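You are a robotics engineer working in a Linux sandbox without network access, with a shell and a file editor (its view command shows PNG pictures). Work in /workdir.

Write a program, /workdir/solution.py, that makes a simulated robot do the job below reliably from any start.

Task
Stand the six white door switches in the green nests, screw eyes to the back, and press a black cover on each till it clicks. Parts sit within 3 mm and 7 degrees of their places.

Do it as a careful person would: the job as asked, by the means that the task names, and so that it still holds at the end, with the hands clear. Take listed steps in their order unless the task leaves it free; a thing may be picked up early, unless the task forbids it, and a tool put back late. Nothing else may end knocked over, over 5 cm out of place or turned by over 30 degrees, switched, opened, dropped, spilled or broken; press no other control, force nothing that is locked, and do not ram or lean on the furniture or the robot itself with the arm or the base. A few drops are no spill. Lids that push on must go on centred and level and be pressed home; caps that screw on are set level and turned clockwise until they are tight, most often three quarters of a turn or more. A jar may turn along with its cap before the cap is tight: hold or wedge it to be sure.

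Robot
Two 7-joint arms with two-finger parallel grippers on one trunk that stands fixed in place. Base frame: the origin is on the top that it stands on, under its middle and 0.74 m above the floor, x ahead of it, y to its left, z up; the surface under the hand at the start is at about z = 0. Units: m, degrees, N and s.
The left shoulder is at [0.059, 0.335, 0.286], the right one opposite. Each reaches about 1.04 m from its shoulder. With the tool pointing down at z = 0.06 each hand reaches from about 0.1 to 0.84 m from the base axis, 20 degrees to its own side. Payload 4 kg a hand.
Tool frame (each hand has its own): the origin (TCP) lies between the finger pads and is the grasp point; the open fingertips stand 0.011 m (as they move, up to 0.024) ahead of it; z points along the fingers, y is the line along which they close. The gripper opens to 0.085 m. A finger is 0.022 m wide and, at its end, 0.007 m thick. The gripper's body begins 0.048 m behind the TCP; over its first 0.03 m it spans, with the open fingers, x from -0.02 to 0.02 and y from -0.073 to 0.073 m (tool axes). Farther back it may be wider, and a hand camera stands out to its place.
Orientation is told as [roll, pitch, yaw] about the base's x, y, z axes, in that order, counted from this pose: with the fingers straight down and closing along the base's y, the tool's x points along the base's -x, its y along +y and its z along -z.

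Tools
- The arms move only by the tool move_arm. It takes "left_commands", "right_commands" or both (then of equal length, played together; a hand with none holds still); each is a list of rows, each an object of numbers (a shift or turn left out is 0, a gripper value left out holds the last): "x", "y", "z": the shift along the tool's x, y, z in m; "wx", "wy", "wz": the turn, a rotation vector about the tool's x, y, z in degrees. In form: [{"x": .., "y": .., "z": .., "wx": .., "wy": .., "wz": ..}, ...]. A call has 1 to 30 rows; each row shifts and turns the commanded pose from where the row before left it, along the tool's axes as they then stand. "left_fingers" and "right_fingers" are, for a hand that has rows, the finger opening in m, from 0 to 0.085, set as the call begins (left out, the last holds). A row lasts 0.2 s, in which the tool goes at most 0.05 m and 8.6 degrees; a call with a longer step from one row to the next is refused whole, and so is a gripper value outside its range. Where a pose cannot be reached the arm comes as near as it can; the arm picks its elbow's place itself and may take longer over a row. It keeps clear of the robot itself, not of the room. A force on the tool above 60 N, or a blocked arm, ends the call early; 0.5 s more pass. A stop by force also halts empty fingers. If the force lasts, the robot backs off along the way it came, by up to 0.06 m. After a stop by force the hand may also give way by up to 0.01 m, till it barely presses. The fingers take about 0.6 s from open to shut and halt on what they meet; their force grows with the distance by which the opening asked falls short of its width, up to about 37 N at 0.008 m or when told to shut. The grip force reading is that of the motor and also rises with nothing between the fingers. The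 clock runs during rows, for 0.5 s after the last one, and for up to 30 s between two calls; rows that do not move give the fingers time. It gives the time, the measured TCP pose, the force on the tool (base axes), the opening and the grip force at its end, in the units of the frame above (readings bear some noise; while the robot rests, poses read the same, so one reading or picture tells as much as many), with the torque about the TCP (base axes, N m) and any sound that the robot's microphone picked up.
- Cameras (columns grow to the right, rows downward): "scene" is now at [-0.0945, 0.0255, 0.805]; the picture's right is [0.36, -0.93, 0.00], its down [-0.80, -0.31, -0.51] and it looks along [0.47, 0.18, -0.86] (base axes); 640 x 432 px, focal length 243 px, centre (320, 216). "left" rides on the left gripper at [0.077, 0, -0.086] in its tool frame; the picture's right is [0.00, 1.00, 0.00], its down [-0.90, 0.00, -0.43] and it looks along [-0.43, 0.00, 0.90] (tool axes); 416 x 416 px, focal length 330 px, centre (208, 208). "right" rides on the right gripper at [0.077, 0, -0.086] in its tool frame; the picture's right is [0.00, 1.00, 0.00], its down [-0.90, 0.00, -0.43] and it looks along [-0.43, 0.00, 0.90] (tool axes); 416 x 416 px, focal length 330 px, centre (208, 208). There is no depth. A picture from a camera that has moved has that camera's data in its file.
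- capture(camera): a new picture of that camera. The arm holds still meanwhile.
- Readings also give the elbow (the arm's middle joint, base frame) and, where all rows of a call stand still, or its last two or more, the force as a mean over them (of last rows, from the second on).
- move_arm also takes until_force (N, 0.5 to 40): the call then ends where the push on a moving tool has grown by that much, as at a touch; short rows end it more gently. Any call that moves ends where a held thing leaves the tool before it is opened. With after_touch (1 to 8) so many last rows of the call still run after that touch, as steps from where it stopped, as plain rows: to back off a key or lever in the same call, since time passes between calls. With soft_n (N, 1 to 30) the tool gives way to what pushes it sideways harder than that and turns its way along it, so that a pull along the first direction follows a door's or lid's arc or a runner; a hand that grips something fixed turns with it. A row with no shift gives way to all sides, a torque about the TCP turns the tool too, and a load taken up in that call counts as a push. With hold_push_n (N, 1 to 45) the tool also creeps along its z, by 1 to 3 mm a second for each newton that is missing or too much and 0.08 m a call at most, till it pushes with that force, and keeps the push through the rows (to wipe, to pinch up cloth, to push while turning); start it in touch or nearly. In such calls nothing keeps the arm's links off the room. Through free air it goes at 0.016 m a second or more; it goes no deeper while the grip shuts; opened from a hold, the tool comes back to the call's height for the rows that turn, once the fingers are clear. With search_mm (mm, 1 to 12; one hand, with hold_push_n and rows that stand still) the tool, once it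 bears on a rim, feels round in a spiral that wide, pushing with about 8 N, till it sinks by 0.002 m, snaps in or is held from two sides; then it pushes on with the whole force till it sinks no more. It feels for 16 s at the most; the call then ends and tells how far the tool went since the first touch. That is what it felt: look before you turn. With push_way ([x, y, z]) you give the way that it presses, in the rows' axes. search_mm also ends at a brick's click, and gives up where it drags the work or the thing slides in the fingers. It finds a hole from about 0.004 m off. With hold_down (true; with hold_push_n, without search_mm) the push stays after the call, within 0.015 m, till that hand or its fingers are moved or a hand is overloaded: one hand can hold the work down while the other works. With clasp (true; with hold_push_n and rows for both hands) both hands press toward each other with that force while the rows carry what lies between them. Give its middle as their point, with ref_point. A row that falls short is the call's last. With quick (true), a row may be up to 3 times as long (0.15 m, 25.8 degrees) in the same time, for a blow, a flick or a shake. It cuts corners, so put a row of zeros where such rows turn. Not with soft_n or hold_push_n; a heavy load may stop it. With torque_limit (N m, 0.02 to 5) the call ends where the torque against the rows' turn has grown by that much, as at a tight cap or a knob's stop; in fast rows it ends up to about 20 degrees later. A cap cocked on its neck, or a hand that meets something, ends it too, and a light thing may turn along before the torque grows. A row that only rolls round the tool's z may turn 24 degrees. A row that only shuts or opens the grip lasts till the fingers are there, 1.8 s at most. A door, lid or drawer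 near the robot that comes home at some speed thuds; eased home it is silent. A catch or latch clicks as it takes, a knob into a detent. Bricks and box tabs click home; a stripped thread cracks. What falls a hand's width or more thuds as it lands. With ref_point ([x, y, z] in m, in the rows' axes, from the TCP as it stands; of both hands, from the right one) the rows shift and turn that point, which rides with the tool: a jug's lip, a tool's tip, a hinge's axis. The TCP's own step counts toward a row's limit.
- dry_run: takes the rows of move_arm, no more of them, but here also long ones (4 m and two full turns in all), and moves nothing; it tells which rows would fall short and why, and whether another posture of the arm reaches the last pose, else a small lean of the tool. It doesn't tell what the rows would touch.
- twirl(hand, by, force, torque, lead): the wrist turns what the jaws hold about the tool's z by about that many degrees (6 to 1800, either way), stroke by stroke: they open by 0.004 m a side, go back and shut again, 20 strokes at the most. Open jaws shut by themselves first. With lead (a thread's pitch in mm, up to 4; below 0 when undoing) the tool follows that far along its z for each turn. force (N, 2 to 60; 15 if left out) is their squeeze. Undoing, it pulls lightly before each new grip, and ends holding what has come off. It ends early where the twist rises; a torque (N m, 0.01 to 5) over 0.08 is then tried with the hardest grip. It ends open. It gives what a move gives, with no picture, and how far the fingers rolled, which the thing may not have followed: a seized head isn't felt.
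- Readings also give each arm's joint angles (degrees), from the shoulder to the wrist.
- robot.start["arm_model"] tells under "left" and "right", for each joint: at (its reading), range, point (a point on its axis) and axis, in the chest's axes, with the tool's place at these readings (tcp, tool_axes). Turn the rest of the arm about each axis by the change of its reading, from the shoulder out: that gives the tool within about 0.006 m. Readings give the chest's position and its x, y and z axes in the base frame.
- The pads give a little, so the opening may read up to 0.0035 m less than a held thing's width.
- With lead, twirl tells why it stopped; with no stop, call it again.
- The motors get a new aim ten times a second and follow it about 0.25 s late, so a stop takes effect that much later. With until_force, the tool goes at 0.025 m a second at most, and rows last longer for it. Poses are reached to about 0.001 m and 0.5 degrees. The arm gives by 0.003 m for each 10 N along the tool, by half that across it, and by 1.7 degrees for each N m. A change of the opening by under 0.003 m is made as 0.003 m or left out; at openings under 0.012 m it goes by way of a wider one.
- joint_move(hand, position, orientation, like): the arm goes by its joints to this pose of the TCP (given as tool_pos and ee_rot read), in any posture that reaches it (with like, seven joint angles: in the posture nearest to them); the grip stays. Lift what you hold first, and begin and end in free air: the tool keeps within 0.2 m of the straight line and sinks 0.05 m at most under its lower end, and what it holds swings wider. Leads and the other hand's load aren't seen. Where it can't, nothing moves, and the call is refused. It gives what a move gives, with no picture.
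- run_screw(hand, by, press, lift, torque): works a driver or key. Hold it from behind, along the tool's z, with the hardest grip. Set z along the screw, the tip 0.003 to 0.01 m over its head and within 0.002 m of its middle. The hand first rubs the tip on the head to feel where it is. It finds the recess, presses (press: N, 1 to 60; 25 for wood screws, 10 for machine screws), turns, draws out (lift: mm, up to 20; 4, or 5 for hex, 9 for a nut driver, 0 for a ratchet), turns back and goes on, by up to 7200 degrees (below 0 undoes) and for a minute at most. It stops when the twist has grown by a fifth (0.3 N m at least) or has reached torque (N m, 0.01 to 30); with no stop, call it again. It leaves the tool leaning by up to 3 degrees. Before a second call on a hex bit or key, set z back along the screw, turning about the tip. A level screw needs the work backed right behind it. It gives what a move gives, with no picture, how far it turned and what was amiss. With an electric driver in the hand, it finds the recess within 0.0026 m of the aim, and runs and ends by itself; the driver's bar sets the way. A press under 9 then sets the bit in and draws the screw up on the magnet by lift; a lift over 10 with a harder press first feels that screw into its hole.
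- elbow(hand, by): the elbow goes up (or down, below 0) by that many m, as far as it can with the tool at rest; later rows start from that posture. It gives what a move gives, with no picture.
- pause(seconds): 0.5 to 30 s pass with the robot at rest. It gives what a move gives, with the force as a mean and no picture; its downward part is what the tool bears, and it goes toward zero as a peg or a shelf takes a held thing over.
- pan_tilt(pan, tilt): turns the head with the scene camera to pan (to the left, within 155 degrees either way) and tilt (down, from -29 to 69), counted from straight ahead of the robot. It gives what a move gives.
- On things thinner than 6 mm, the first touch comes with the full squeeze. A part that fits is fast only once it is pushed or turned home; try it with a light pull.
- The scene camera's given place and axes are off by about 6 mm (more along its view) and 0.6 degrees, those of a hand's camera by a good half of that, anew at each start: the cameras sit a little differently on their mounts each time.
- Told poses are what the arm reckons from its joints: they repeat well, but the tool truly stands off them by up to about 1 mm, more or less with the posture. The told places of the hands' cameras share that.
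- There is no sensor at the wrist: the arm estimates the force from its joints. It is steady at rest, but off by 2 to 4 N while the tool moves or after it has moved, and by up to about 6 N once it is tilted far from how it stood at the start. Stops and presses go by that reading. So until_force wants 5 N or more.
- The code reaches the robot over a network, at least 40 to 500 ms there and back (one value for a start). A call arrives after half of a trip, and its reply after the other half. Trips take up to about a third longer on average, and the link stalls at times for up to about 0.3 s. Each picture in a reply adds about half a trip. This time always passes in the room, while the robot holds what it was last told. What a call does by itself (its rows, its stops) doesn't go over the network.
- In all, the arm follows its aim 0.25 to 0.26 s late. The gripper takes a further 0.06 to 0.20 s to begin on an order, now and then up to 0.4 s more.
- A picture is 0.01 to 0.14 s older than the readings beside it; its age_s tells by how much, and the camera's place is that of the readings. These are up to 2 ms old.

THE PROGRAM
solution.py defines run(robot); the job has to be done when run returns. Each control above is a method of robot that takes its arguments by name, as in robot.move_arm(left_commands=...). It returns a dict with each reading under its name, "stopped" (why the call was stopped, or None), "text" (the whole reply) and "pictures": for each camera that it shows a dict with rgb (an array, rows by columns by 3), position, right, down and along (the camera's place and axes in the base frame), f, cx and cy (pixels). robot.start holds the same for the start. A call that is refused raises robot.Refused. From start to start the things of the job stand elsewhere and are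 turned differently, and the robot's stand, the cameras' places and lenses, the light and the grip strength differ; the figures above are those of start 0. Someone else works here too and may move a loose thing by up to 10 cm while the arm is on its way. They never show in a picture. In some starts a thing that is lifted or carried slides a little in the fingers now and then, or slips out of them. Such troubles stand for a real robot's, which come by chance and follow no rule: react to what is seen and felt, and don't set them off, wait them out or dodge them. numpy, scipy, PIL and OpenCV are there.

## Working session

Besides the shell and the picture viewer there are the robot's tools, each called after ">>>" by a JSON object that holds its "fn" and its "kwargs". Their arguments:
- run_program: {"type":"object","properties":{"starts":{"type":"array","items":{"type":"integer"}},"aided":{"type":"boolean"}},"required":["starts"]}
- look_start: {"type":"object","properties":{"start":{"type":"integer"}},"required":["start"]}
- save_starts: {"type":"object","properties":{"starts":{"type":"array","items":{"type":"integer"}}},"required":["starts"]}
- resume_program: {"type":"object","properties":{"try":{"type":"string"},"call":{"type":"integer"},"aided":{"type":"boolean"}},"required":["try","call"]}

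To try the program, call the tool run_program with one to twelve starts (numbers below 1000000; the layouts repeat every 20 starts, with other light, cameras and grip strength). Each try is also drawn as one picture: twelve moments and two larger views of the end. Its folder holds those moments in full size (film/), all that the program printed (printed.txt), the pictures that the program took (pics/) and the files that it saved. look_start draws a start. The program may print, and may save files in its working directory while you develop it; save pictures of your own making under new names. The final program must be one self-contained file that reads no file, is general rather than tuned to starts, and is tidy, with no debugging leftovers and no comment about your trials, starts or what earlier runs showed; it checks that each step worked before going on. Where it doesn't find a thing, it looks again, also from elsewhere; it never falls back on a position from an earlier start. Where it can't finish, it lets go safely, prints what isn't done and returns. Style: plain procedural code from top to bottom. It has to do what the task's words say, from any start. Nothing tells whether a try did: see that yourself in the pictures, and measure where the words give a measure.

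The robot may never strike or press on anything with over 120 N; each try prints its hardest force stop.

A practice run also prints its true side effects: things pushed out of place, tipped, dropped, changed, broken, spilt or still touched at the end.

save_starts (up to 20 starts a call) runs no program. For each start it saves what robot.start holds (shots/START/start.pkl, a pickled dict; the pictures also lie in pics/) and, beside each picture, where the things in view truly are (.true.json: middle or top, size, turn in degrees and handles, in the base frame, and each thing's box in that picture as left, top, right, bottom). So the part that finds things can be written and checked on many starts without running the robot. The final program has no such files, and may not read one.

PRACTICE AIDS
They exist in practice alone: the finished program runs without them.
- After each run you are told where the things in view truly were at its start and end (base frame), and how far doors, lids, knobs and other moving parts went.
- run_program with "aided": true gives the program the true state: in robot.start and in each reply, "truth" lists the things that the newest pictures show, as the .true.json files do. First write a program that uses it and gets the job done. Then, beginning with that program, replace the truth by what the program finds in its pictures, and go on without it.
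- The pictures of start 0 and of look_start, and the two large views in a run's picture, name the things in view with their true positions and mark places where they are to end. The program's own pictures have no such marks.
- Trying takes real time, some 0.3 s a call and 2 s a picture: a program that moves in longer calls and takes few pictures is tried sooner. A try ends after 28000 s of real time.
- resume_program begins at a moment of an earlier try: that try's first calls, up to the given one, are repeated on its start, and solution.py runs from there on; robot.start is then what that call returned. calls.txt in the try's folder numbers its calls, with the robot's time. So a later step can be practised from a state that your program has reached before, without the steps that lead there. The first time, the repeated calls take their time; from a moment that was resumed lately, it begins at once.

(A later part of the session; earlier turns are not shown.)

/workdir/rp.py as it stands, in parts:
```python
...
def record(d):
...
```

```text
truly, parts that move: fifth switch plunger slides from 0 (shut) to 8 (open) mm: 0 at the start, 0 to 0 on the way, 0 at the end; third switch plunger slides from 0 (shut) to 8 (open) mm: 0 at the start, 0 to 7.7 on the way, 0 at the end; sixth switch plunger slides from 0 (shut) to 8 (open) mm: 0 at the start, 0 to 0 on the way, 0 at the end; fourth switch plunger slides from 0 (shut) to 8 (open) mm: 0 at the start, 0 to 0 on the way, 0 at the end; second cover tip slides from 0 (shut) to 4 (open) mm: 0 at the start, 0 to 0 on the way, 0 at the end; fourth cover tip slides from 0 (shut) to 4 (open) mm: 0 at the start, 0 to 0 on the way, 0 at the end; sixth cover tip slides from 0 (shut) to 4 (open) mm: 0 at the start, 0 to 0 on the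 way, 0 at the end; third cover tip slides from 0 (shut) to 4 (open) mm: 0 at the start, 0 to 0 on the way, 0 at the end
Every nest has its switch.
Every nest has its cover.

start 236: the program ran to its end; ended at 517 s after 300 calls; force stops 0; side effects: none; picture: runs/026_start236/film.png
truly, at the start (base frame, m): white door switch middle [0.242, -0.061, 0.008], turned 13.0 degrees; white door switch middle [0.242, -0.126, 0.008], turned 1.0 degrees; white door switch middle [0.322, -0.063, 0.008], turned -20.0 degrees; white door switch middle [0.322, -0.126, 0.008], turned -4.0 degrees; white door switch middle [0.402, -0.063, 0.008], turned -20.0 degrees; white door switch middle [0.402, -0.126, 0.008], turned 7.0 degrees; black switch cover middle [0.087, 0.096, 0.008], turned -26.0 degrees; black switch cover middle [0.309, 0.291, 0.008], turned 25.0 degrees; black switch cover middle [0.174, 0.129, 0.008], turned 89.0 degrees; black switch cover middle [0.357, 0.345, 0.008], turned 177.0 degrees; black switch cover middle [0.359, 0.238, 0.008], turned 168.0 degrees; black switch cover middle [0.137, 0.217, 0.008], turned -163.0 degrees; fifth cover tip middle [0.372, 0.235, 0.018], slid to 0.0 (shut 0.0, open 0.004); second cover tip middle [0.296, 0.285, 0.018], slid to 0.0 (shut 0.0, open 0.004); fourth cover tip middle [0.37, 0.345, 0.018], slid to 0.0 (shut 0.0, open 0.004); fifth switch plunger middle [0.405, -0.064, 0.031], slid to 0.0 (shut 0.0, open 0.008)
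truly, at the end (base frame, m): white door switch middle [0.288, 0.135, 0.024], turned 0.0 degrees; white door switch middle [0.363, 0.026, 0.024], turned 0.0 degrees; white door switch middle [0.288, 0.08, 0.024], turned 0.0 degrees; white door switch middle [0.362, 0.134, 0.024], turned -1.0 degrees; white door switch middle [0.363, 0.08, 0.024], turned 0.0 degrees; black switch cover middle [0.289, 0.027, 0.041], turned 0.0 degrees; black switch cover middle [0.363, 0.08, 0.041], turned 1.0 degrees; black switch cover middle [0.288, 0.08, 0.041], turned 0.0 degrees; black switch cover middle [0.362, 0.134, 0.041], turned -1.0 degrees; black switch cover middle [0.363, 0.026, 0.041], turned 0.0 degrees; black switch cover middle [0.288, 0.135, 0.041], turned 0.0 degrees; leaflet middle [0.537, -0.43, 0.133], turned -90.0 degrees; leaflet middle [0.466, 0.71, 0.133], turned -90.0 degrees; yellow slider middle [0.388, -0.29, 0.008], turned -100.0 degrees; white terminal base middle [0.333, -0.315, 0.014], turned -82.0 degrees; black plunger middle [0.263, -0.333, 0.035], turned -90.0 degrees
truly, parts that move: fifth cover tip slides from 0 (shut) to 4 (open) mm: 0 at the start, 0 to 0 on the way, 0 at the end; second cover tip slides from 0 (shut) to 4 (open) mm: 0 at the start, 0 to 0 on the way, 0 at the end; fourth cover tip slides from 0 (shut) to 4 (open) mm: 0 at the start, 0 to 0 on the way, 0 at the end; fifth switch plunger slides from 0 (shut) to 8 (open) mm: 0 at the start, 0 to 0 on the way, 0 at the end; third cover tip slides from 0 (shut) to 4 (open) mm: 0 at the start, 0 to 0 on the way, 0 at the end; sixth cover tip slides from 0 (shut) to 4 (open) mm: 0 at the start, 0 to 0 on the way, 0 at the end; first cover tip slides from 0 (shut) to 4 (open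) mm: 0 at the start, 0 to 0 on the way, 0 at the end; first switch plunger slides from 0 (shut) to 8 (open) mm: 0 at the start, 0 to 0 on the way, 0 at the end
Every nest has its switch.
Every nest has its cover.

start 237: the program ran to its end; ended at 572 s after 336 calls; force stops 0; side effects: none; picture: runs/026_start237/film.png
truly, at the start (base frame, m): white door switch middle [0.192, -0.011, 0.008], turned 13.0 degrees; white door switch middle [0.192, -0.076, 0.008], turned 1.0 degrees; white door switch middle [0.272, -0.013, 0.008], turned -20.0 degrees; white door switch middle [0.272, -0.076, 0.008], turned -4.0 degrees; white door switch middle [0.352, -0.013, 0.008], turned -20.0 degrees; white door switch middle [0.352, -0.076, 0.008], turned 7.0 degrees; black switch cover middle [0.159, 0.356, 0.008], turned -66.0 degrees; black switch cover middle [0.216, 0.261, 0.008], turned 136.0 degrees; black switch cover middle [0.129, 0.13, 0.008], turned -154.0 degrees; black switch cover middle [0.098, 0.206, 0.008], turned -7.0 degrees; black switch cover middle [0.321, 0.277, 0.008], turned -15.0 degrees; black switch cover middle [0.37, 0.413, 0.008], turned -131.0 degrees; leaflet middle [0.493, 0.073, 0.133], turned -90.0 degrees; fifth switch plunger middle [0.355, -0.014, 0.031], slid to 0.0 (shut 0.0, open 0.008); sixth cover tip middle [0.379, 0.424, 0.018], slid to 0.0 (shut 0.0, open 0.004); sixth switch plunger middle [0.356, -0.075, 0.031], slid to 0.0 (shut 0.0, open 0.008)
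truly, at the end (base frame, m): white door switch middle [0.238, 0.076, 0.024], turned 0.0 degrees; white door switch middle [0.312, 0.13, 0.024], turned 0.0 degrees; white door switch middle [0.312, 0.075, 0.024], turned 0.0 degrees; white door switch middle [0.313, 0.184, 0.024], turned 1.0 degrees; black switch cover middle [0.238, 0.076, 0.041], turned 0.0 degrees; black switch cover middle [0.312, 0.075, 0.041], turned 0.0 degrees; black switch cover middle [0.239, 0.131, 0.041], turned 5.0 degrees; black switch cover middle [0.239, 0.185, 0.041], turned 0.0 degrees; black switch cover middle [0.312, 0.13, 0.041], turned 0.0 degrees; black switch cover middle [0.313, 0.184, 0.041], turned 1.0 degrees; leaflet middle [0.487, -0.38, 0.133], turned -90.0 degrees; leaflet middle [0.417, 0.76, 0.133], turned -90.0 degrees; yellow slider middle [0.338, -0.24, 0.008], turned -100.0 degrees; red push seal middle [0.184, 0.592, 0.018], turned -90.0 degrees; white terminal base middle [0.283, -0.265, 0.014], turned -82.0 degrees; black plunger middle [0.213, -0.283, 0.035], turned -90.0 degrees
truly, parts that move: fifth switch plunger slides from 0 (shut) to 8 (open) mm: 0 at the start, 0 to 0 on the way, 0 at the end; sixth cover tip slides from 0 (shut) to 4 (open) mm: 0 at the start, 0 to 0 on the way, 0 at the end; sixth switch plunger slides from 0 (shut) to 8 (open) mm: 0 at the start, 0 to 0 on the way, 0 at the end; fifth cover tip slides from 0 (shut) to 4 (open) mm: 0 at the start, 0 to 0 on the way, 0 at the end; third switch plunger slides from 0 (shut) to 8 (open) mm: 0 at the start, 0 to 0 on the way, 0 at the end; second cover tip slides from 0 (shut) to 4 (open) mm: 0 at the start, 0 to 0 on the way, 0 at the end; third cover tip slides from 0 (shut) to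 4 (open) mm: 0 at the start, 0 to 0 on the way, 0 at the end; fourth cover tip slides from 0 (shut) to 4 (open) mm: 0 at the start, 0 to 0 on the way, 0 at the end
Every nest has its switch.
Every nest has its cover.

start 238: the program ran to its end; ended at 531 s after 399 calls; force stops 0; side effects: none; picture: runs/026_start238/film.png
truly, at the start (base frame, m): white door switch middle [0.242, -0.011, 0.008], turned 13.0 degrees; white door switch middle [0.242, -0.076, 0.008], turned 1.0 degrees; white door switch middle [0.322, -0.013, 0.008], turned -20.0 degrees; white door switch middle [0.322, -0.076, 0.008], turned -4.0 degrees; white door switch middle [0.402, -0.013, 0.008], turned -20.0 degrees; white door switch middle [0.402, -0.076, 0.008], turned 7.0 degrees; black switch cover middle [0.173, 0.243, 0.008], turned -61.0 degrees; black switch cover middle [0.186, 0.056, 0.008], turned -35.0 degrees; black switch cover middle [0.157, 0.313, 0.008], turned -44.0 degrees; black switch cover middle [0.429, 0.391, 0.008], turned -19.0 degrees; black switch cover middle [0.363, 0.331, 0.008], turned 172.0 degrees; fifth switch plunger middle [0.405, -0.014, 0.031], slid to 0.0 (shut 0.0, open 0.008); third switch plunger middle [0.325, -0.014, 0.031], slid to 0.0 (shut 0.0, open 0.008); sixth switch plunger middle [0.406, -0.075, 0.031], slid to 0.0 (shut 0.0, open 0.008); fourth switch plunger middle [0.326, -0.076, 0.031], slid to 0.0 (shut 0.0, open 0.008); leaflet middle [0.573, 0.1, 0.133], turned -83.0 degrees
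truly, at the end (base frame, m): white door switch middle [0.288, 0.076, 0.024], turned 0.0 degrees; white door switch middle [0.288, 0.13, 0.024], turned 0.0 degrees; white door switch middle [0.362, 0.185, 0.024], turned 0.0 degrees; white door switch middle [0.363, 0.13, 0.024], turned 0.0 degrees; white door switch middle [0.363, 0.076, 0.024], turned 0.0 degrees; black switch cover middle [0.362, 0.076, 0.041], turned 0.0 degrees; black switch cover middle [0.289, 0.184, 0.041], turned 0.0 degrees; black switch cover middle [0.288, 0.076, 0.041], turned 0.0 degrees; black switch cover middle [0.362, 0.185, 0.041], turned 0.0 degrees; black switch cover middle [0.288, 0.13, 0.041], turned 0.0 degrees; black switch cover middle [0.363, 0.13, 0.041], turned 0.0 degrees; leaflet middle [0.537, -0.38, 0.133], turned -90.0 degrees; leaflet middle [0.466, 0.76, 0.133], turned -90.0 degrees; yellow slider middle [0.388, -0.24, 0.008], turned -100.0 degrees; white terminal base middle [0.333, -0.265, 0.014], turned -82.0 degrees; black plunger middle [0.263, -0.283, 0.035], turned -90.0 degrees
truly, parts that move: fifth switch plunger slides from 0 (shut) to 8 (open) mm: 0 at the start, 0 to 0 on the way, 0 at the end; third switch plunger slides from 0 (shut) to 8 (open) mm: 0 at the start, 0 to 0 on the way, 0 at the end; sixth switch plunger slides from 0 (shut) to 8 (open) mm: 0 at the start, 0 to 0 on the way, 0 at the end; fourth switch plunger slides from 0 (shut) to 8 (open) mm: 0 at the start, 0 to 7.3 on the way, 0 at the end; fourth cover tip slides from 0 (shut) to 4 (open) mm: 0 at the start, 0 to 0 on the way, 0 at the end; sixth cover tip slides from 0 (shut) to 4 (open) mm: 0 at the start, 0 to 0 on the way, 0 at the end; fifth cover tip slides from 0 (shut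) to 4 (open) mm: 0 at the start, 0 to 0 on the way, 0 at the end; second cover tip slides from 0 (shut) to 4 (open) mm: 0 at the start, 0 to 0 on the way, 0 at the end
Every nest has its switch.
Every nest has its cover.

start 239: the program ran to its end; ended at 531 s after 327 calls; force stops 0; side effects: none; picture: runs/026_start239/film.png
truly, at the start (base frame, m): white door switch middle [0.242, -0.011, 0.008], turned 13.0 degrees; white door switch middle [0.242, -0.076, 0.008], turned 1.0 degrees; white door switch middle [0.322, -0.013, 0.008], turned -20.0 degrees; white door switch middle [0.322, -0.076, 0.008], turned -4.0 degrees; white door switch middle [0.402, -0.013, 0.008], turned -20.0 degrees; white door switch middle [0.402, -0.076, 0.008], turned 7.0 degrees; black switch cover middle [0.431, 0.25, 0.008], turned -156.0 degrees; black switch cover middle [0.351, 0.309, 0.008], turned 1.0 degrees; black switch cover middle [0.239, 0.246, 0.008], turned -20.0 degrees; black switch cover middle [0.357, 0.396, 0.008], turned 17.0 degrees; black switch cover middle [0.109, 0.226, 0.008], turned -103.0 degrees; black switch cover middle [0.521, 0.372, 0.008], turned 92.0 degrees; fifth switch plunger middle [0.405, -0.014, 0.031], slid to 0.0 (shut 0.0, open 0.008); third switch plunger middle [0.325, -0.014, 0.031], slid to 0.0 (shut 0.0, open 0.008); sixth switch plunger middle [0.406, -0.075, 0.031], slid to 0.0 (shut 0.0, open 0.008); fourth switch plunger middle [0.326, -0.076, 0.031], slid to 0.0 (shut 0.0, open 0.008)
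truly, at the end (base frame, m): white door switch middle [0.288, 0.077, 0.024], turned 0.0 degrees; white door switch middle [0.289, 0.131, 0.024], turned 0.0 degrees; white door switch middle [0.362, 0.077, 0.024], turned 0.0 degrees; white door switch middle [0.289, 0.184, 0.024], turned 0.0 degrees; white door switch middle [0.363, 0.185, 0.024], turned 0.0 degrees; black switch cover middle [0.289, 0.184, 0.041], turned 0.0 degrees; black switch cover middle [0.362, 0.077, 0.041], turned 0.0 degrees; black switch cover middle [0.289, 0.131, 0.041], turned 0.0 degrees; black switch cover middle [0.362, 0.13, 0.041], turned 0.0 degrees; black switch cover middle [0.288, 0.077, 0.041], turned 0.0 degrees; black switch cover middle [0.363, 0.184, 0.041], turned -1.0 degrees; leaflet middle [0.537, -0.38, 0.133], turned -90.0 degrees; leaflet middle [0.466, 0.76, 0.133], turned -90.0 degrees; yellow slider middle [0.388, -0.24, 0.008], turned -100.0 degrees; white terminal base middle [0.333, -0.265, 0.014], turned -82.0 degrees; black plunger middle [0.263, -0.283, 0.035], turned -90.0 degrees
truly, parts that move: fifth switch plunger slides from 0 (shut) to 8 (open) mm: 0 at the start, 0 to 0 on the way, 0 at the end; third switch plunger slides from 0 (shut) to 8 (open) mm: 0 at the start, 0 to 0 on the way, 0 at the end; sixth switch plunger slides from 0 (shut) to 8 (open) mm: 0 at the start, 0 to 7.7 on the way, 0 at the end; fourth switch plunger slides from 0 (shut) to 8 (open) mm: 0 at the start, 0 to 0 on the way, 0 at the end; fourth cover tip slides from 0 (shut) to 4 (open) mm: 0 at the start, 0 to 0 on the way, 0 at the end; second cover tip slides from 0 (shut) to 4 (open) mm: 0 at the start, 0 to 0 on the way, 0 at the end; sixth cover tip slides from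 0 (shut) to 4 (open) mm: 0 at the start, 0 to 0 on the way, 0 at the end; third cover tip slides from 0 (shut) to 4 (open) mm: 0 at the start, 0 to 0 on the way, 0 at the end
Every nest has its switch.
Every nest has its cover.

start 245: the program ran to its end; ended at 824 s after 500 calls; force stops 0; side effects: none; picture: runs/026_start245/film.png
truly, at the start (base frame, m): white door switch middle [0.242, -0.011, 0.008], turned 13.0 degrees; white door switch middle [0.242, -0.076, 0.008], turned 1.0 degrees; white door switch middle [0.322, -0.013, 0.008], turned -20.0 degrees; white door switch middle [0.322, -0.076, 0.008], turned -4.0 degrees; white door switch middle [0.402, -0.013, 0.008], turned -20.0 degrees; white door switch middle [0.402, -0.076, 0.008], turned 7.0 degrees; black switch cover middle [0.286, 0.333, 0.008], turned 71.0 degrees; black switch cover middle [0.163, 0.014, 0.008], turned 44.0 degrees; black switch cover middle [0.203, 0.424, 0.008], turned 133.0 degrees; black switch cover middle [0.152, 0.34, 0.008], turned -144.0 degrees; black switch cover middle [0.15, 0.09, 0.008], turned -92.0 degrees; black switch cover middle [0.394, 0.336, 0.008], turned 123.0 degrees; fifth switch plunger middle [0.405, -0.014, 0.031], slid to 0.0 (shut 0.0, open 0.008); third switch plunger middle [0.325, -0.014, 0.031], slid to 0.0 (shut 0.0, open 0.008); sixth switch plunger middle [0.406, -0.075, 0.031], slid to 0.0 (shut 0.0, open 0.008); fourth switch plunger middle [0.326, -0.076, 0.031], slid to 0.0 (shut 0.0, open 0.008)
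truly, at the end (base frame, m): white door switch middle [0.289, 0.076, 0.024], turned 0.0 degrees; black switch cover middle [0.363, 0.131, 0.041], turned 0.0 degrees; black switch cover middle [0.289, 0.184, 0.041], turned 0.0 degrees; black switch cover middle [0.289, 0.13, 0.041], turned 0.0 degrees; black switch cover middle [0.112, 0.315, 0.008], turned -144.0 degrees; black switch cover middle [0.362, 0.075, 0.041], turned 0.0 degrees; black switch cover middle [0.363, 0.185, 0.041], turned 0.0 degrees; leaflet middle [0.537, -0.38, 0.133], turned -90.0 degrees; leaflet middle [0.467, 0.76, 0.133], turned -90.0 degrees; yellow slider middle [0.388, -0.24, 0.008], turned -100.0 degrees; white terminal base middle [0.333, -0.265, 0.014], turned -82.0 degrees; black plunger middle [0.263, -0.283, 0.035], turned -90.0 degrees; steel spring middle [0.333, -0.205, 0.007], turned -90.0 degrees; grey returnable box middle [0.214, 0.754, 0.02], turned -90.0 degrees; long divider middle [0.103, 0.652, 0.019], turned -90.0 degrees; short divider middle [0.069, 0.652, 0.019], turned -90.0 degrees
truly, parts that move: fifth switch plunger slides from 0 (shut) to 8 (open) mm: 0 at the start, 0 to 6.6 on the way, 0 at the end; third switch plunger slides from 0 (shut) to 8 (open) mm: 0 at the start, 0 to 0 on the way, 0 at the end; sixth switch plunger slides from 0 (shut) to 8 (open) mm: 0 at the start, 0 to 0 on the way, 0 at the end; fourth switch plunger slides from 0 (shut) to 8 (open) mm: 0 at the start, 0 to 7.6 on the way, 0 at the end; first cover tip slides from 0 (shut) to 4 (open) mm: 0 at the start, 0 to 0 on the way, 0 at the end; sixth cover tip slides from 0 (shut) to 4 (open) mm: 0 at the start, 0 to 0 on the way, 0 at the end; fifth cover tip slides from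 0 (shut) to 4 (open) mm: 0 at the start, 0 to 0 on the way, 0 at the end; second cover tip slides from 0 (shut) to 4 (open) mm: 0 at the start, 0 to 0 on the way, 0 at the end
Every nest has its switch.
Not done: the cover is not fitted in 1 of the six nests.
```

```bash
cd /workdir; awk '$1>=255' runs/026_start245/log.txt | grep -vE "level|refit|unknown" | cut -c1-200 | head -70; echo ....; grep -E "see cover.*<1[015][0-9]\.[0-9] 3[1-4]" runs/026_start245/log.txt | cut -c1-140 | head; echo; grep -E "touch|work in|press|in nest cover" runs/026_start237/log.txt | cut -c1-160
```

```text
259  714/ 87   see cover 0.7 [0.79 [0.8 0.98 0.0] -0.2] <198.5 130.4 0.0|0.0 0.0 0.7>
260  715/ 88 PLAN cover right nest 4 part <198.5 130.4 0.0|0.0 0.0 0.7> tool <195.5 130.4 25.9|-180.0 0.0 -179.3> to <288.9 130.1 34.0|-0.1 -0.1 -0.1> 22.4 37 lean 0 0
264  722/ 88   see cover 0.7 [0.74 [0.74 0.99 0.0] -0.2] <199.8 130.1 0.0|0.0 0.0 0.8>
267  726/ 88   grip 22.4 40.2 err (-0.4 -0.5 -0.3)
272  733/ 89   in hand [0.62 (0.1 0 -0.2 0 -0.2 0)] [0.63 (0.5 0 -0.7 0 -0.2 0.1)] 
275  740/ 90     move right 5 {'until_force': 8} <285.8 129.9 59.7|-179.9 -0.2 180.0> err (-0.2 0.3 2.1) 0.2 F [1.2 -1.4 5.4] w 22.4 None click
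275  740/ 90   touch (-0.2 0.3 3.1) [1.2 -1.4 5.4] 403.2 click
276  758/ 90     move right 5 {'hold_push_n': 30, 'search_mm': 3, 'push_way': [-0.0028464635375500483, 0.002588725134027168, 0.9999925980463601]} <285.8 129.9 59.7|-179.9 -0.2 180.0> err (1.3 -1.7 -0.
276  758/ 90   work in 414.3 ):_it_sank_and_bears_again,_or_i clicksnap
276  758/ 90   pressed (1.3 -1.7 0.1) [1.0 0.1 1.9] clicksnap
280  764/ 91   in nest cover 4 0.72 (0.49 -0.21 0.28 -1.83 0.27 0.02)
283  778/ 94 PLAN cover left nest None part <151.5 340.2 0.0|0.0 0.0 -144.3> tool <165.3 350.1 28.2|180.0 30.0 35.7> to <197.2 131.6 2.0|0.0 0.0 90.0> 22.4 37 lean 30 30
291  792/ 95   see cover 0.75 [0.81 [0.81 0.99 0.0] -0.2] <152.5 339.8 0.0|0.0 0.0 -143.9>
294  795/ 95   grip 0.0 32.8 err (-0.4 -0.9 -0.6)
295  797/ 95 GRASP FAILED
301  808/ 97   see cover 0.63 [0.67 [0.78 0.99 0.0] -0.1] <112.4 314.4 0.0|0.0 0.0 -144.0>
301  813/101 NO PLAN [<112.4 314.4 0.0|0.0 0.0 -144.0>]
312  835/102     move left 14 {} <410.0 206.7 325.9|180.0 -10.0 90.0> err (-1.1 -1.3 0.2) 0.3 F [-1.2 -1.3 0.2] w 85.1 None 
316  840/102     move left 13 {} <351.1 574.3 340.0|180.0 0.0 40.0> err (0.1 0.6 -1.6) 0.1 F [2.3 -0.8 -0.5] w 85.1 None 
319  846/102     move right 30 {} <104.7 135.0 326.4|-178.8 -9.6 -156.9> err (-1.5 -0.3 -0.8) 0.6 F [1.6 0.4 -0.3] w 84.8 None 
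331  875/109   see cover 0.63 [0.63 [0.71 0.99 0.12] -0.1] <111.7 314.8 0.0|0.0 0.0 -144.4>
331  879/113   see switch 0.52 [0.29 [0.96 1.0 0.0] -0.0] <539.5 556.4 35.5|-180.0 20.0 174.9>
331  879/113   see cover 0.63 [0.64 [0.76 0.99 0.26] -0.3] <109.3 314.3 0.0|0.0 0.0 -145.4>
331  881/115   see cover 0.63 [0.52 [0.75 0.94 0.29] -0.0] <113.8 313.4 0.0|0.0 0.0 -139.4>
331  883/117   see cover 0.55 [0.44 [0.87 0.98 0.04] 0.1] <309.6 -404.6 12.2|100.0 0.0 -2.7>
331  884/117 SURVEY [[switch 0.52] [cover 0.63] [cover 0.55]]
338  904/117     move right 23 {} <165.5 285.8 162.3|180.0 5.0 -30.0> err (0.2 -0.4 -1.9) 0.2 F [1.5 -0.4 -0.7] w 84.8 None 
340  906/118   see cover 0.63 [0.63 [0.8 0.99 0.03] -0.2] <111.7 315.3 0.0|0.0 0.0 -145.2>
340  912/122 NO PLAN [<111.7 315.3 0.0|0.0 0.0 -145.2>]
342  919/122     move right 23 {} <440.0 -330.0 340.0|180.0 0.0 -0.0> err (-0.5 -0.1 1.6) 0.4 F [0.7 -0.4 -1.3] w 84.8 None 
356  939/123     move right 30 {} <104.7 135.0 326.4|-178.8 -9.6 -156.9> err (-1.4 -1 1.2) 0.4 F [0.7 -0.5 -0.6] w 84.8 None 
357  940/123     move right 2 {} <80.9 141.7 325.9|180.0 -10.0 -150.0> err (-1.5 -1.3 1.5) 0.4 F [0.2 -0.3 0.1] w 84.8 None 
369  963/127   see cover 0.63 [0.66 [0.72 0.97 0.21] -0.1] <112.0 314.8 0.0|0.0 0.0 -144.0>
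369  966/131   see cover 0.63 [0.65 [0.75 1.0 0.21] -0.4] <108.7 314.1 0.0|0.0 0.0 -145.2>
369  966/131   see switch 0.52 [0.28 [0.9 1.0 0.26] -0.0] <539.5 556.4 35.5|-180.0 20.0 174.5>
369  968/133   see cover 0.63 [0.47 [0.75 0.98 0.33] 0.0] <112.7 314.4 0.0|0.0 0.0 -143.6>
369  970/135   see cover 0.55 [0.48 [0.68 0.99 0.34] -0.0] <309.6 -403.7 12.2|100.0 -0.0 -1.5>
369  970/135 SURVEY [[switch 0.52] [cover 0.63] [cover 0.55]]
374  985/135     move left 29 {} <351.1 574.3 340.0|180.0 0.0 40.0> err (-0.5 -0.6 1.9) 0.2 F [-1.4 -3.1 -1.1] w 85.1 None 
378  992/135   see cover 0.63 [0.62 [0.77 0.99 0.07] -0.2] <111.4 315.4 0.0|0.0 0.0 -145.1>
381 1010/147 NO PLAN [<111.4 315.4 0.0|0.0 0.0 -145.1>]
396 1035/148     move right 30 {} <104.7 135.0 326.4|-178.9 -9.6 -156.9> err (-0.3 0.4 -1.9) 0.3 F [0.4 -0.4 0.5] w 84.8 None 
397 1036/148     move right 2 {} <80.9 141.7 325.9|180.0 -10.0 -150.0> err (0.6 0.7 -1.5) 0.1 F [0.9 0.3 -0.6] w 84.8 None 
404 1048/148     move left 30 {} <253.8 -18.4 328.3|174.4 -6.2 -168.0> err (-1.7 0.2 -0.4) 0.4 F [-0.7 0.4 0.6] w 85.1 None 
405 1049/148     move left 7 {} <110.9 -81.7 325.9|180.0 -10.0 150.0> err (-1.3 0.9 -0.5) 0.4 F [0.6 -1.8 0.5] w 85.1 None 
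410 1059/153   see cover 0.63 [0.67 [0.71 0.99 0.21] -0.2] <111.8 314.5 0.0|0.0 0.0 -144.6>
410 1062/156   see cover 0.63 [0.63 [0.76 0.98 0.23] -0.3] <109.0 314.4 0.0|0.0 0.0 -144.9>
410 1063/157   see cover 0.63 [0.48 [0.77 0.98 0.32] -0.1] <113.0 314.4 0.0|0.0 0.0 -145.0>
410 1065/158   see cover 0.55 [0.44 [0.73 1.0 0.25] -0.0] <307.3 -400.1 12.2|100.0 0.0 13.0>
410 1065/159 SURVEY [[switch 0.52] [cover 0.63] [cover 0.55]]
415 1075/159     move left 29 {} <351.1 574.3 340.0|180.0 0.0 40.0> err (-2.3 0.2 0.9) 0.0 F [1.4 1.1 1.4] w 85.1 None 
418 1079/159     move right 23 {} <164.8 286.6 162.3|180.0 5.0 -30.0> err (-1.4 -0.3 -1.7) 0.4 F [-1.1 0.3 -0.4] w 84.8 None 
420 1081/159   see cover 0.63 [0.61 [0.8 0.99 0.05] -0.2] <111.4 315.3 0.0|0.0 0.0 -145.5>
420 1084/162 NO PLAN [<111.4 315.3 0.0|0.0 0.0 -145.5>]
422 1088/162     move right 23 {} <440.0 -330.0 340.0|180.0 0.0 -0.0> err (-1.3 -1.4 -0.6) 0.5 F [0.9 0.3 -0.5] w 84.8 None 
436 1104/163     move right 30 {} <104.7 134.9 326.4|-178.8 -9.6 -156.9> err (-1.7 -0.5 -0.5) 0.6 F [0.4 -0.3 -0.4] w 84.8 None 
437 1105/163     move right 2 {} <80.9 141.7 325.9|180.0 -10.0 -150.0> err (-1.3 -1.1 -0.6) 0.3 F [-0.1 0.0 -0.4] w 84.8 None 
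441 1111/163     move right 30 {} <442.1 -313.1 339.5|179.9 0.3 6.8> err (0.5 1.5 -1.8) 0.4 F [1.2 0.1 -0.4] w 84.8 None 
442 1112/163     move right 2 {} <440.0 -330.0 340.0|180.0 0.0 -0.0> err (0.9 1.5 -1.7) 0.4 F [0.7 -0.3 -0.2] w 84.8 None 
450 1130/169   see cover 0.63 [0.65 [0.71 0.99 0.2] -0.1] <111.8 314.9 0.0|0.0 0.0 -144.4>
450 1133/172   see cover 0.63 [0.65 [0.78 0.99 0.26] -0.3] <108.9 313.8 0.0|0.0 0.0 -144.9>
450 1133/172   see switch 0.52 [0.29 [0.88 1.0 0.26] -0.0] <539.5 556.3 35.5|-180.0 20.0 174.5>
450 1135/174   see cover 0.63 [0.49 [0.77 0.98 0.3] -0.0] <113.2 314.1 0.0|0.0 0.0 -145.4>
450 1137/176   see cover 0.55 [0.39 [0.69 0.99 0.31] 0.0] <306.4 -398.0 12.2|100.0 0.0 26.8>
450 1137/176 SURVEY [[switch 0.52] [cover 0.63] [cover 0.55]]
456 1153/177     dry run right 22 row 19, 20, 21, 22 (row 19: the arm would meet the other arm; short by 0.016 m and 1.0 degrees; no clear posture reaches the last pose from here; it does with the too
457 1153/177     dry run right 22 row 19, 20, 21, 22 (row 19: the arm would meet the other arm; short by 0.012 m and 1.0 degrees; no clear posture reaches the last pose from here; it does with the too
458 1154/177     dry run right 22 row 19, 20, 21, 22 (row 19: the arm would meet the other arm; short by 0.019 m and 3.0 degrees; no clear posture reaches the last pose from here; it does with the too
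459 1155/177     dry run right 23 row 20, 21, 22, 23 (row 20: the arm would meet the other arm; short by 0.012 m and 2.0 degrees; no clear posture reaches the last pose from here; it does with the too
460 1155/177     dry run right 24 row 21, 22, 23, 24 (row 21: the arm would meet the other arm; short by 0.016 m and 0.0 degrees; no clear posture reaches the last pose from here; it does with the too
....
 25   83/ 13   see cover 0.75 [0.73 [0.91 0.97 0.0] -0.2] <152.2 339.7 0.0|0.0 0.0 -143.9>
 25   84/ 13   see cover 0.75 [0.74 [0.79 0.95 0.0] -0.0] <150.7 339.2 0.0|0.0 0.0 -143.9>
 25  137/ 23   see cover 0.75 [0.72 [0.89 0.95 0.0] -0.2] <151.5 340.2 0.0|0.0 0.0 -144.3>
291  792/ 95   see cover 0.75 [0.81 [0.81 0.99 0.0] -0.2] <152.5 339.8 0.0|0.0 0.0 -143.9>
301  808/ 97   see cover 0.63 [0.67 [0.78 0.99 0.0] -0.1] <112.4 314.4 0.0|0.0 0.0 -144.0>
331  875/109   see cover 0.63 [0.63 [0.71 0.99 0.12] -0.1] <111.7 314.8 0.0|0.0 0.0 -144.4>
331  879/113   see cover 0.63 [0.64 [0.76 0.99 0.26] -0.3] <109.3 314.3 0.0|0.0 0.0 -145.4>
331  881/115   see cover 0.63 [0.52 [0.75 0.94 0.29] -0.0] <113.8 313.4 0.0|0.0 0.0 -139.4>
340  906/118   see cover 0.63 [0.63 [0.8 0.99 0.03] -0.2] <111.7 315.3 0.0|0.0 0.0 -145.2>
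369  963/127   see cover 0.63 [0.66 [0.72 0.97 0.21] -0.1] <112.0 314.8 0.0|0.0 0.0 -144.0>

166  521/ 64   touch (0 -0.1 2.7) [-1.7 3.0 1.3] 274.0 
167  535/ 64   work in 282.3 :_it_sank_and_bears_again,_or_is snap
167  535/ 64   pressed (-1 2.1 1.6) [-1.0 -0.7 3.2] snap
171  544/ 65   in nest cover 0 0.79 (-0.73 0.21 0.58 -0.67 0.42 0.85)
192  593/ 70   touch (0.2 0.3 2.4) [-1.1 0.4 4.9] 323.8 click
193  613/ 70   work in 334.7 ):_it_sank_and_bears_again,_or_i clicksnap
193  613/ 70   pressed (-1.2 -0.9 1) [-0.6 0.7 3.8] clicksnap
197  619/ 71   in nest cover 1 0.74 (-0.5 -0.29 0.18 -0.79 -0.05 0.22)
214  661/ 74   touch (0.4 0.2 0.9) [-0.4 0.9 2.0] 370.7 
215  663/ 74   press 5 (0.4 0.7 0.4) [-1.1 -0.8 10.2] 
216  665/ 74   press 8 (0.5 0.8 0.3) [-1.0 -0.9 15.2] 
217  667/ 74   press 11 (0.6 0.9 -0.9) [-1.8 -2.0 19.7] snap
217  667/ 74   pressed (0.6 0.9 -0.9) [-1.8 -2.0 19.7] snap
221  674/ 75   in nest cover 2 0.73 (-0.57 -0.57 -0.1 -0.15 0.33 -0.01)
236  703/ 79   touch (0 0.5 2.2) [-0.4 1.8 3.5] 399.6 
237  705/ 79   press 5 (0.3 0.3 0.1) [0.0 0.6 9.5] 
238  707/ 79   press 8 (0.4 0.5 -0) [-1.1 -1.0 13.4] 
239  708/ 79   press 11 (0.5 0.7 -0.4) [-0.8 -2.3 18.0] 
240  710/ 79   press 14 (0.5 0.4 -1.5) [-2.6 -4.7 22.1] snap
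240  710/ 79   pressed (0.5 0.4 -1.5) [-2.6 -4.7 22.1] snap
244  716/ 80   in nest cover 3 0.72 (0.04 0.59 0.56 1.26 1.1 0.17)
259  752/ 84   touch (0.1 0.3 2.7) [-0.8 1.1 3.6] 436.3 
260  771/ 84   work in 447.3 ):_it_sank_and_bears_again,_or_i snap
260  771/ 84   pressed (-0.6 -1.1 -0.6) [-1.0 0.2 3.9] snap
264  778/ 85   in nest cover 4 0.77 (-0.15 0.93 0.29 -0.61 0.58 4.4)
323  895/ 97   touch (-0.4 -0.2 1) [-1.1 1.3 2.5] 551.7 
324  898/ 97   press 5 (-0.1 0.6 0.7) [-1.5 -0.7 11.3] 
325  899/ 97   press 8 (0.1 0.8 0.6) [-2.4 -1.1 17.1] 
326  901/ 97   press 11 (0.2 0.4 -0.5) [-1.8 -2.7 21.8] snap
326  901/ 97   pressed (0.2 0.4 -0.5) [-1.8 -2.7 21.8] snap
330  907/ 98   in nest cover 5 0.77 (-0.84 -0.18 0.41 -0.19 0.79 -0.38)
```

View /workdir/runs/026_start245/film.png

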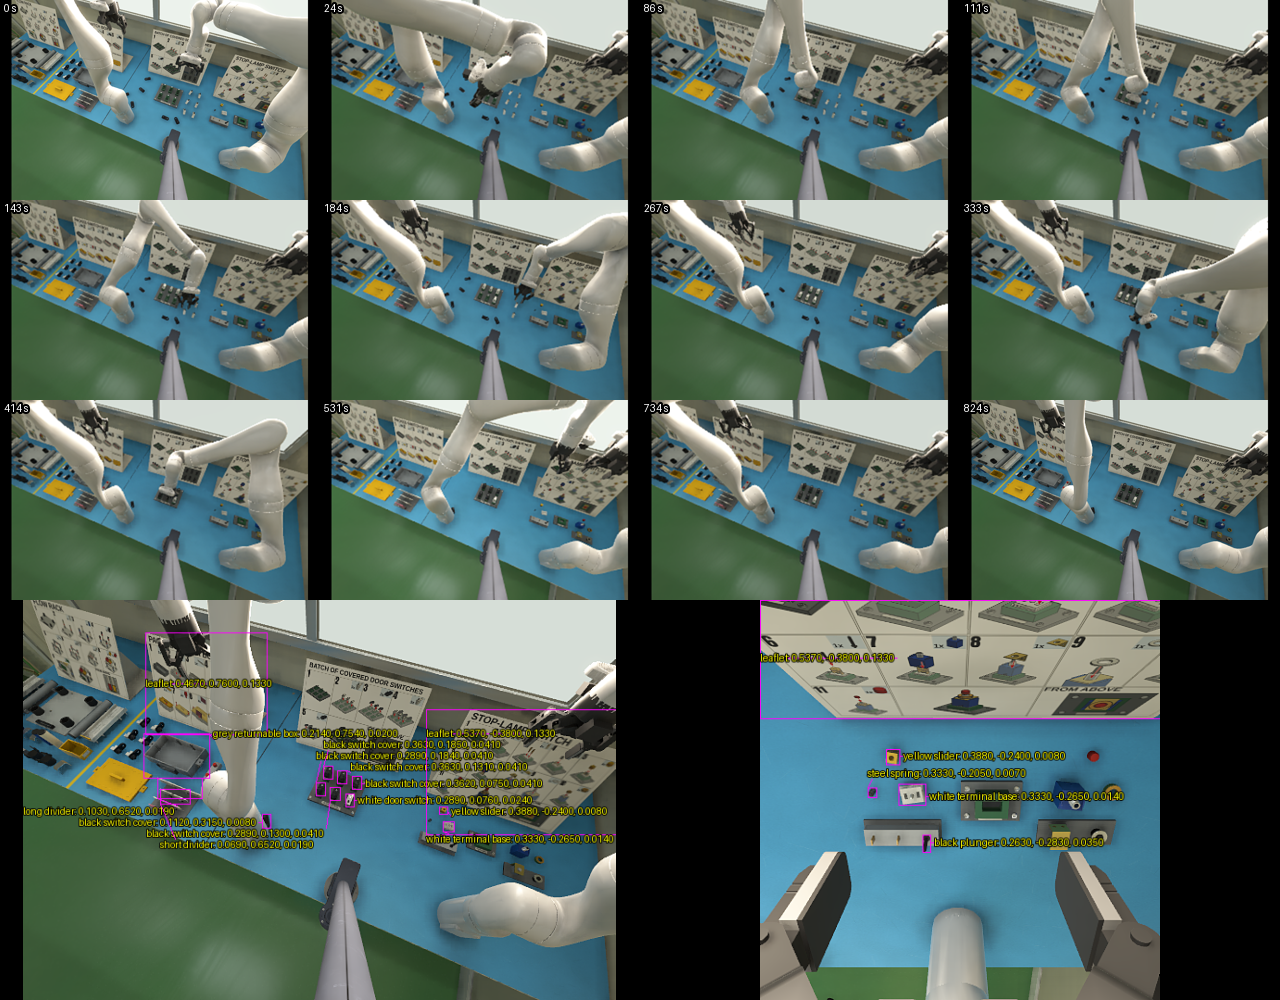

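```bash
cd /workdir && python3 - <<'E'
from rp import *
R=record('runs/026_start245')
for i in range(289,302):
    n,k,r=R[i]
    if 'left_tool_pos' in r: print(i,n,{a:(len(b) if a.endswith('commands') else b) for a,b in k.items()},r['t'],r['left_tool_pos'],r['left_ee_rot'],r['left_contact_force'],r['left_grip_width'],r['left_grasp_force'],r['stopped'],r.get('heard'))
ims=[R[i][2]['pictures'] for i in (291,301,340,378)]
ims=[cv2.resize(list(p.values())[0]['rgb'][...,::-1],None,fx=1.1,fy=1.1) for p in ims]
cv2.imwrite('v/a.png',np.hstack(ims))
E
for f in runs/0{08,09,14,25,26}*/log.txt; do grep -H -E "GRASP FAILED|not there" $f | cut -c1-80; done
```

```text
289 move_arm {'right_commands': 22} 439.8 [0.3508, 0.574, 0.3392] [0.3, 0.0, -140.0] [0.0, -1.1, -1.8] 0.0378 0.0 None None
291 move_arm {'left_commands': 12} 442.9 [0.1649, 0.3488, 0.0731] [0.1, -30.1, -144.3] [0.5, -1.5, -0.4] 0.0378 0.0 None None
292 move_arm {'left_commands': 2} 444.0 [0.1755, 0.3556, 0.0465] [0.2, -30.1, -144.3] [0.6, -1.2, 0.9] 0.0378 0.0 None None
293 move_arm {'left_commands': 5, 'until_force': 8} 445.6 [0.1662, 0.3496, 0.0276] [0.2, -30.1, -143.8] [-0.2, -0.7, 0.2] 0.0378 0.1 None None
294 move_arm {'left_commands': 1, 'left_fingers': 0.0} 447.5 [0.1659, 0.3489, 0.0276] [0.2, -30.0, -143.8] [0.1, 0.0, -0.1] 0.0 32.8 None None
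295 move_arm {'left_commands': 1, 'left_fingers': 0.037} 448.6 [0.1658, 0.3489, 0.0276] [0.2, -30.1, -143.8] [0.1, 0.1, -0.1] 0.0368 0.1 None None
296 move_arm {'left_commands': 3} 449.8 [0.1846, 0.3618, 0.0669] [0.2, -30.0, -143.8] [0.2, -2.1, 0.4] 0.0368 0.0 None None
298 move_arm {'left_commands': 12} 453.0 [0.3506, 0.5733, 0.3404] [0.2, -0.2, -139.9] [0.0, -1.9, -0.9] 0.0368 0.1 None None
300 move_arm {'right_commands': 22} 458.0 [0.3504, 0.5731, 0.3401] [0.2, -0.2, -139.9] [-0.1, -1.9, -0.9] 0.0368 0.0 None None
runs/008_start13/log.txt:153  346/ 40 not there
runs/008_start14/log.txt:278  595/ 57 not there
runs/009_start16/log.txt:255  526/ 42 not there
runs/009_start17/log.txt: 62  184/ 24 not there
runs/009_start17/log.txt:228  482/ 48 not there
runs/009_start21/log.txt:228  453/ 39 not there
runs/009_start29/log.txt:222  422/ 39 not there
runs/009_start29/log.txt:231  434/ 42 not there
runs/009_start29/log.txt:240  446/ 45 not there
runs/009_start29/log.txt:249  459/ 48 not there
runs/009_start31/log.txt: 31  139/ 23 not there
runs/009_start31/log.txt: 40  161/ 29 not there
runs/009_start31/log.txt: 49  186/ 36 not there
runs/009_start31/log.txt: 58  208/ 43 not there
runs/009_start31/log.txt: 67  230/ 49 not there
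runs/009_start31/log.txt: 76  255/ 56 not there
runs/009_start31/log.txt: 85  276/ 62 not there
runs/009_start31/log.txt: 94  297/ 68 not there
runs/009_start31/log.txt:299  685/ 99 not there
runs/014_start47/log.txt:183  440/ 40 GRASP FAILED
runs/014_start48/log.txt:263  604/ 50 GRASP FAILED
runs/026_start235/log.txt:294  811/ 92 not there
runs/026_start235/log.txt:303  830/ 95 not there
runs/026_start245/log.txt:295  797/ 95 GRASP FAILEDTraceback (most recent call last):
  File "<stdin>", line 7, in <module>
IndexError: list index out of range
```

View /workdir/v/a.png

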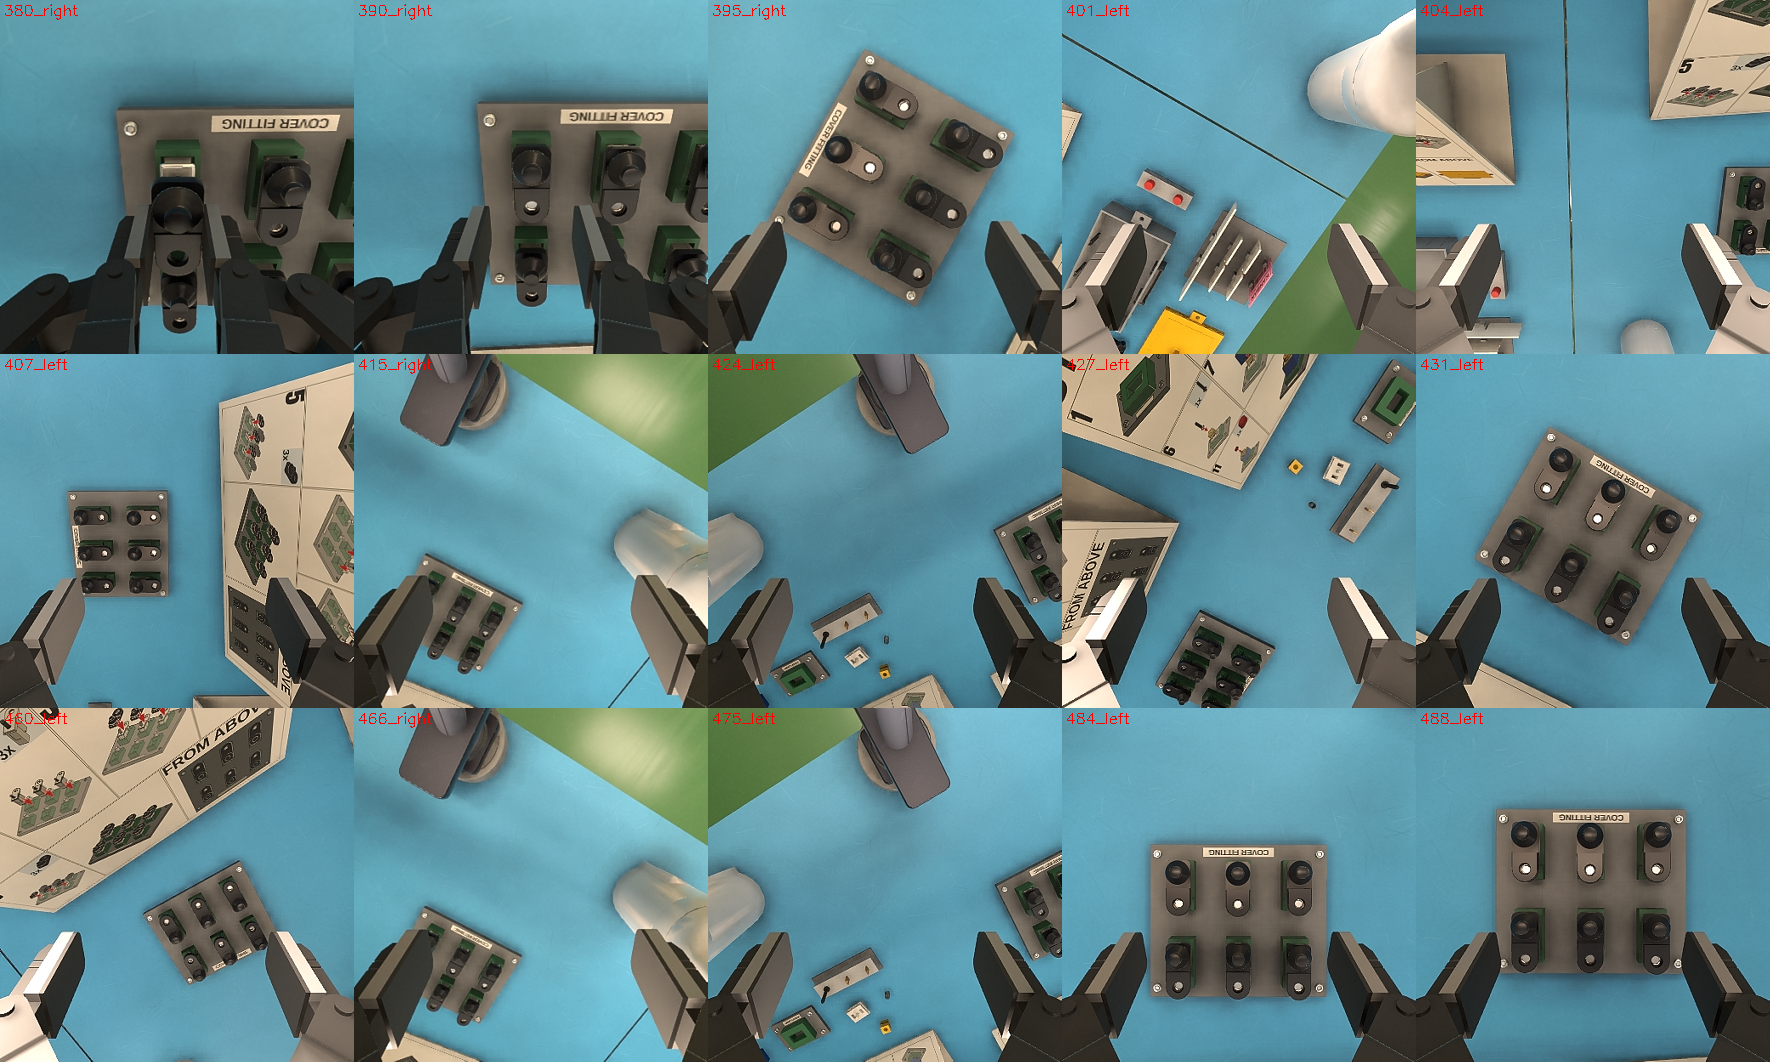

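```bash
cd /workdir && python3 - <<'E'
from rp import *
R=record('runs/026_start245')
c=[i for i in range(280,345) if R[i][0]=='capture']; print(c)
for i in range(281,292): print(i,R[i][0],{a:(len(b) if a.endswith('commands') else b) for a,b in R[i][1].items()},R[i][2].get('t'))
ims=[cv2.resize(list(R[i][2]['pictures'].values())[0]['rgb'][...,::-1],None,fx=1.3,fy=1.3) for i in (c[1],301,340)]
cv2.imwrite('v/a.png',np.hstack(ims))
E
echo; awk '$1>=285 && $1<=315' runs/026_start235/log.txt | grep -vE "level|refit" | cut -c1-200;  echo; awk '$1>=176 && $1<=195' runs/014_start47/log.txt | grep -vE "level|refit" | cut -c1-200; echo; awk '$1>=255 && $1<=275' runs/014_start48/log.txt | grep -vE "level|refit" | cut -c1-200
```

```text
[280, 287, 301, 307, 310, 314, 321, 328, 331, 334, 340]
281 dry_run {'right_commands': 26} None
282 move_arm {'right_commands': 27} 428.0
283 dry_run {'left_commands': 19} None
284 dry_run {'right_commands': 22} None
285 move_arm {'right_commands': 23} 433.4
286 move_arm {'right_commands': 1, 'right_fingers': 0.085} 434.5
287 capture {'camera': 'right'} None
288 dry_run {'right_commands': 21} None
289 move_arm {'right_commands': 22} 439.8
290 dry_run {'left_commands': 11} None
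291 move_arm {'left_commands': 12} 442.9

289  801/ 90   see cover 0.71 [0.81 [0.79 1.0 0.0] -0.1] <198.2 130.4 0.0|0.0 0.0 -0.3>
290  802/ 90 PLAN cover right nest 5 part <198.2 130.4 0.0|0.0 0.0 -0.3> tool <195.2 130.5 25.9|180.0 0.0 179.7> to <288.5 76.3 33.7|-0.0 -0.1 0.0> 22.4 37 lean 0 0
294  809/ 90   gone cover <198.2 130.4 0.0|0.0 0.0 -0.3>
294  811/ 92   see cover 0.61 [0.76 [0.7 1.0 0.0] -0.1] <163.8 113.9 0.0|-0.0 0.0 0.6>
294  811/ 92 not there
298  818/ 93   see cover 0.77 [0.83 [0.85 1.0 0.0] 0.1] <147.9 106.1 0.0|0.0 0.0 -0.4>
299  822/ 95 PLAN cover right nest None part <163.8 113.9 0.0|-0.0 0.0 0.6> tool <183.3 114.1 26.5|180.0 0.0 7.6> to <198.4 160.3 2.0|0.0 0.0 0.0> 22.4 37 lean 0 0
303  830/ 95   see cover 0.77 [0.78 [0.73 1.0 0.0] 0.1] <147.5 106.0 0.0|0.0 0.0 -0.3>
303  830/ 95 not there
307  835/ 96   see cover 0.77 [0.88 [0.75 1.0 0.02] 0.1] <147.9 106.1 0.0|0.0 0.0 -0.5>
308  836/ 96 PLAN cover right nest 5 part <147.9 106.1 0.0|0.0 0.0 -0.5> tool <144.9 106.1 25.9|180.0 0.0 179.5> to <288.5 76.3 33.7|-0.0 -0.1 0.0> 22.4 37 lean 0 0
312  843/ 96   see cover 0.77 [0.81 [0.73 1.0 0.0] 0.0] <147.9 105.6 0.0|-0.0 0.0 -0.6>
315  847/ 96   grip 22.3 41.0 err (0.5 0.2 -0.1)

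179  434/ 40   see cover 0.81 [0.65 [0.72 0.98 0.0] -0.2] <280.5 204.3 0.0|0.0 0.0 104.7>
182  439/ 40   grip 0.0 30.0 err (0.5 -0.4 -0.5)
183  440/ 40 GRASP FAILED
188  451/ 44   unknown cover 0.35 [0.43 [0.6 0.88 0.0] -0.1] <116.3 188.0 15.1|180.0 18.0 177.9>
188  451/ 44   see cover 0.73 [0.69 [0.89 0.98 0.0] -0.2] <349.7 211.0 0.0|0.0 0.0 107.8>
188  451/ 44   see cover 0.75 [0.61 [0.73 0.95 0.0] -0.3] <172.7 174.1 0.0|0.0 0.0 -107.9>
189  454/ 44 PLAN cover right nest 1 part <349.7 211.0 0.0|0.0 0.0 107.8> tool <350.7 208.1 25.9|180.0 0.0 -72.2> to <312.2 80.3 33.7|-0.0 -0.0 0.1> 22.4 37 lean 0 0
193  462/ 45   see cover 0.73 [0.64 [0.7 0.98 0.0] -0.1] <349.1 210.5 0.0|0.0 0.0 108.0>

255  590/ 50 PLAN cover left nest None part <149.4 492.0 0.0|0.0 0.0 37.5> tool <144.4 488.2 28.2|180.0 -15.0 -142.5> to <199.0 139.8 2.0|0.0 0.0 0.0> 22.4 37 lean 15 15
257  596/ 50     move left 27 {} <144.4 488.2 73.2|180.0 -15.0 -142.5> err (-1.6 -0.8 0.6) 0.2 F [1.8 -2.7 2.3] w 37.6 None 
259  599/ 50   see cover 0.77 [0.72 [0.71 0.99 0.0] 0.4] <149.5 492.1 0.0|0.0 0.0 37.8>
259  599/ 50   see cover 0.74 [0.73 [0.7 1.0 0.0] 0.6] <128.6 404.8 0.0|0.0 0.0 14.7>
262  603/ 50   grip 0.0 28.9 err (0 0.6 0)
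263  604/ 50 GRASP FAILED
268  610/ 51   see cover 0.74 [0.76 [0.8 0.99 0.0] 0.3] <128.8 404.6 0.0|0.0 0.0 14.7>
268  611/ 52   see cover 0.69 [0.76 [0.79 1.0 0.0] -0.1] <205.9 471.2 0.0|0.0 0.0 26.7>
269  612/ 52 PLAN cover left nest 4 part <205.9 471.2 0.0|0.0 0.0 26.7> tool <205.7 471.1 27.4|-180.0 -10.0 -153.3> to <289.3 229.8 33.3|-0.1 -0.1 -0.1> 22.4 37 lean 10 10
273  616/ 52   see cover 0.69 [0.69 [0.77 1.0 0.0] 0.4] <206.0 471.4 0.0|0.0 0.0 26.8>
```

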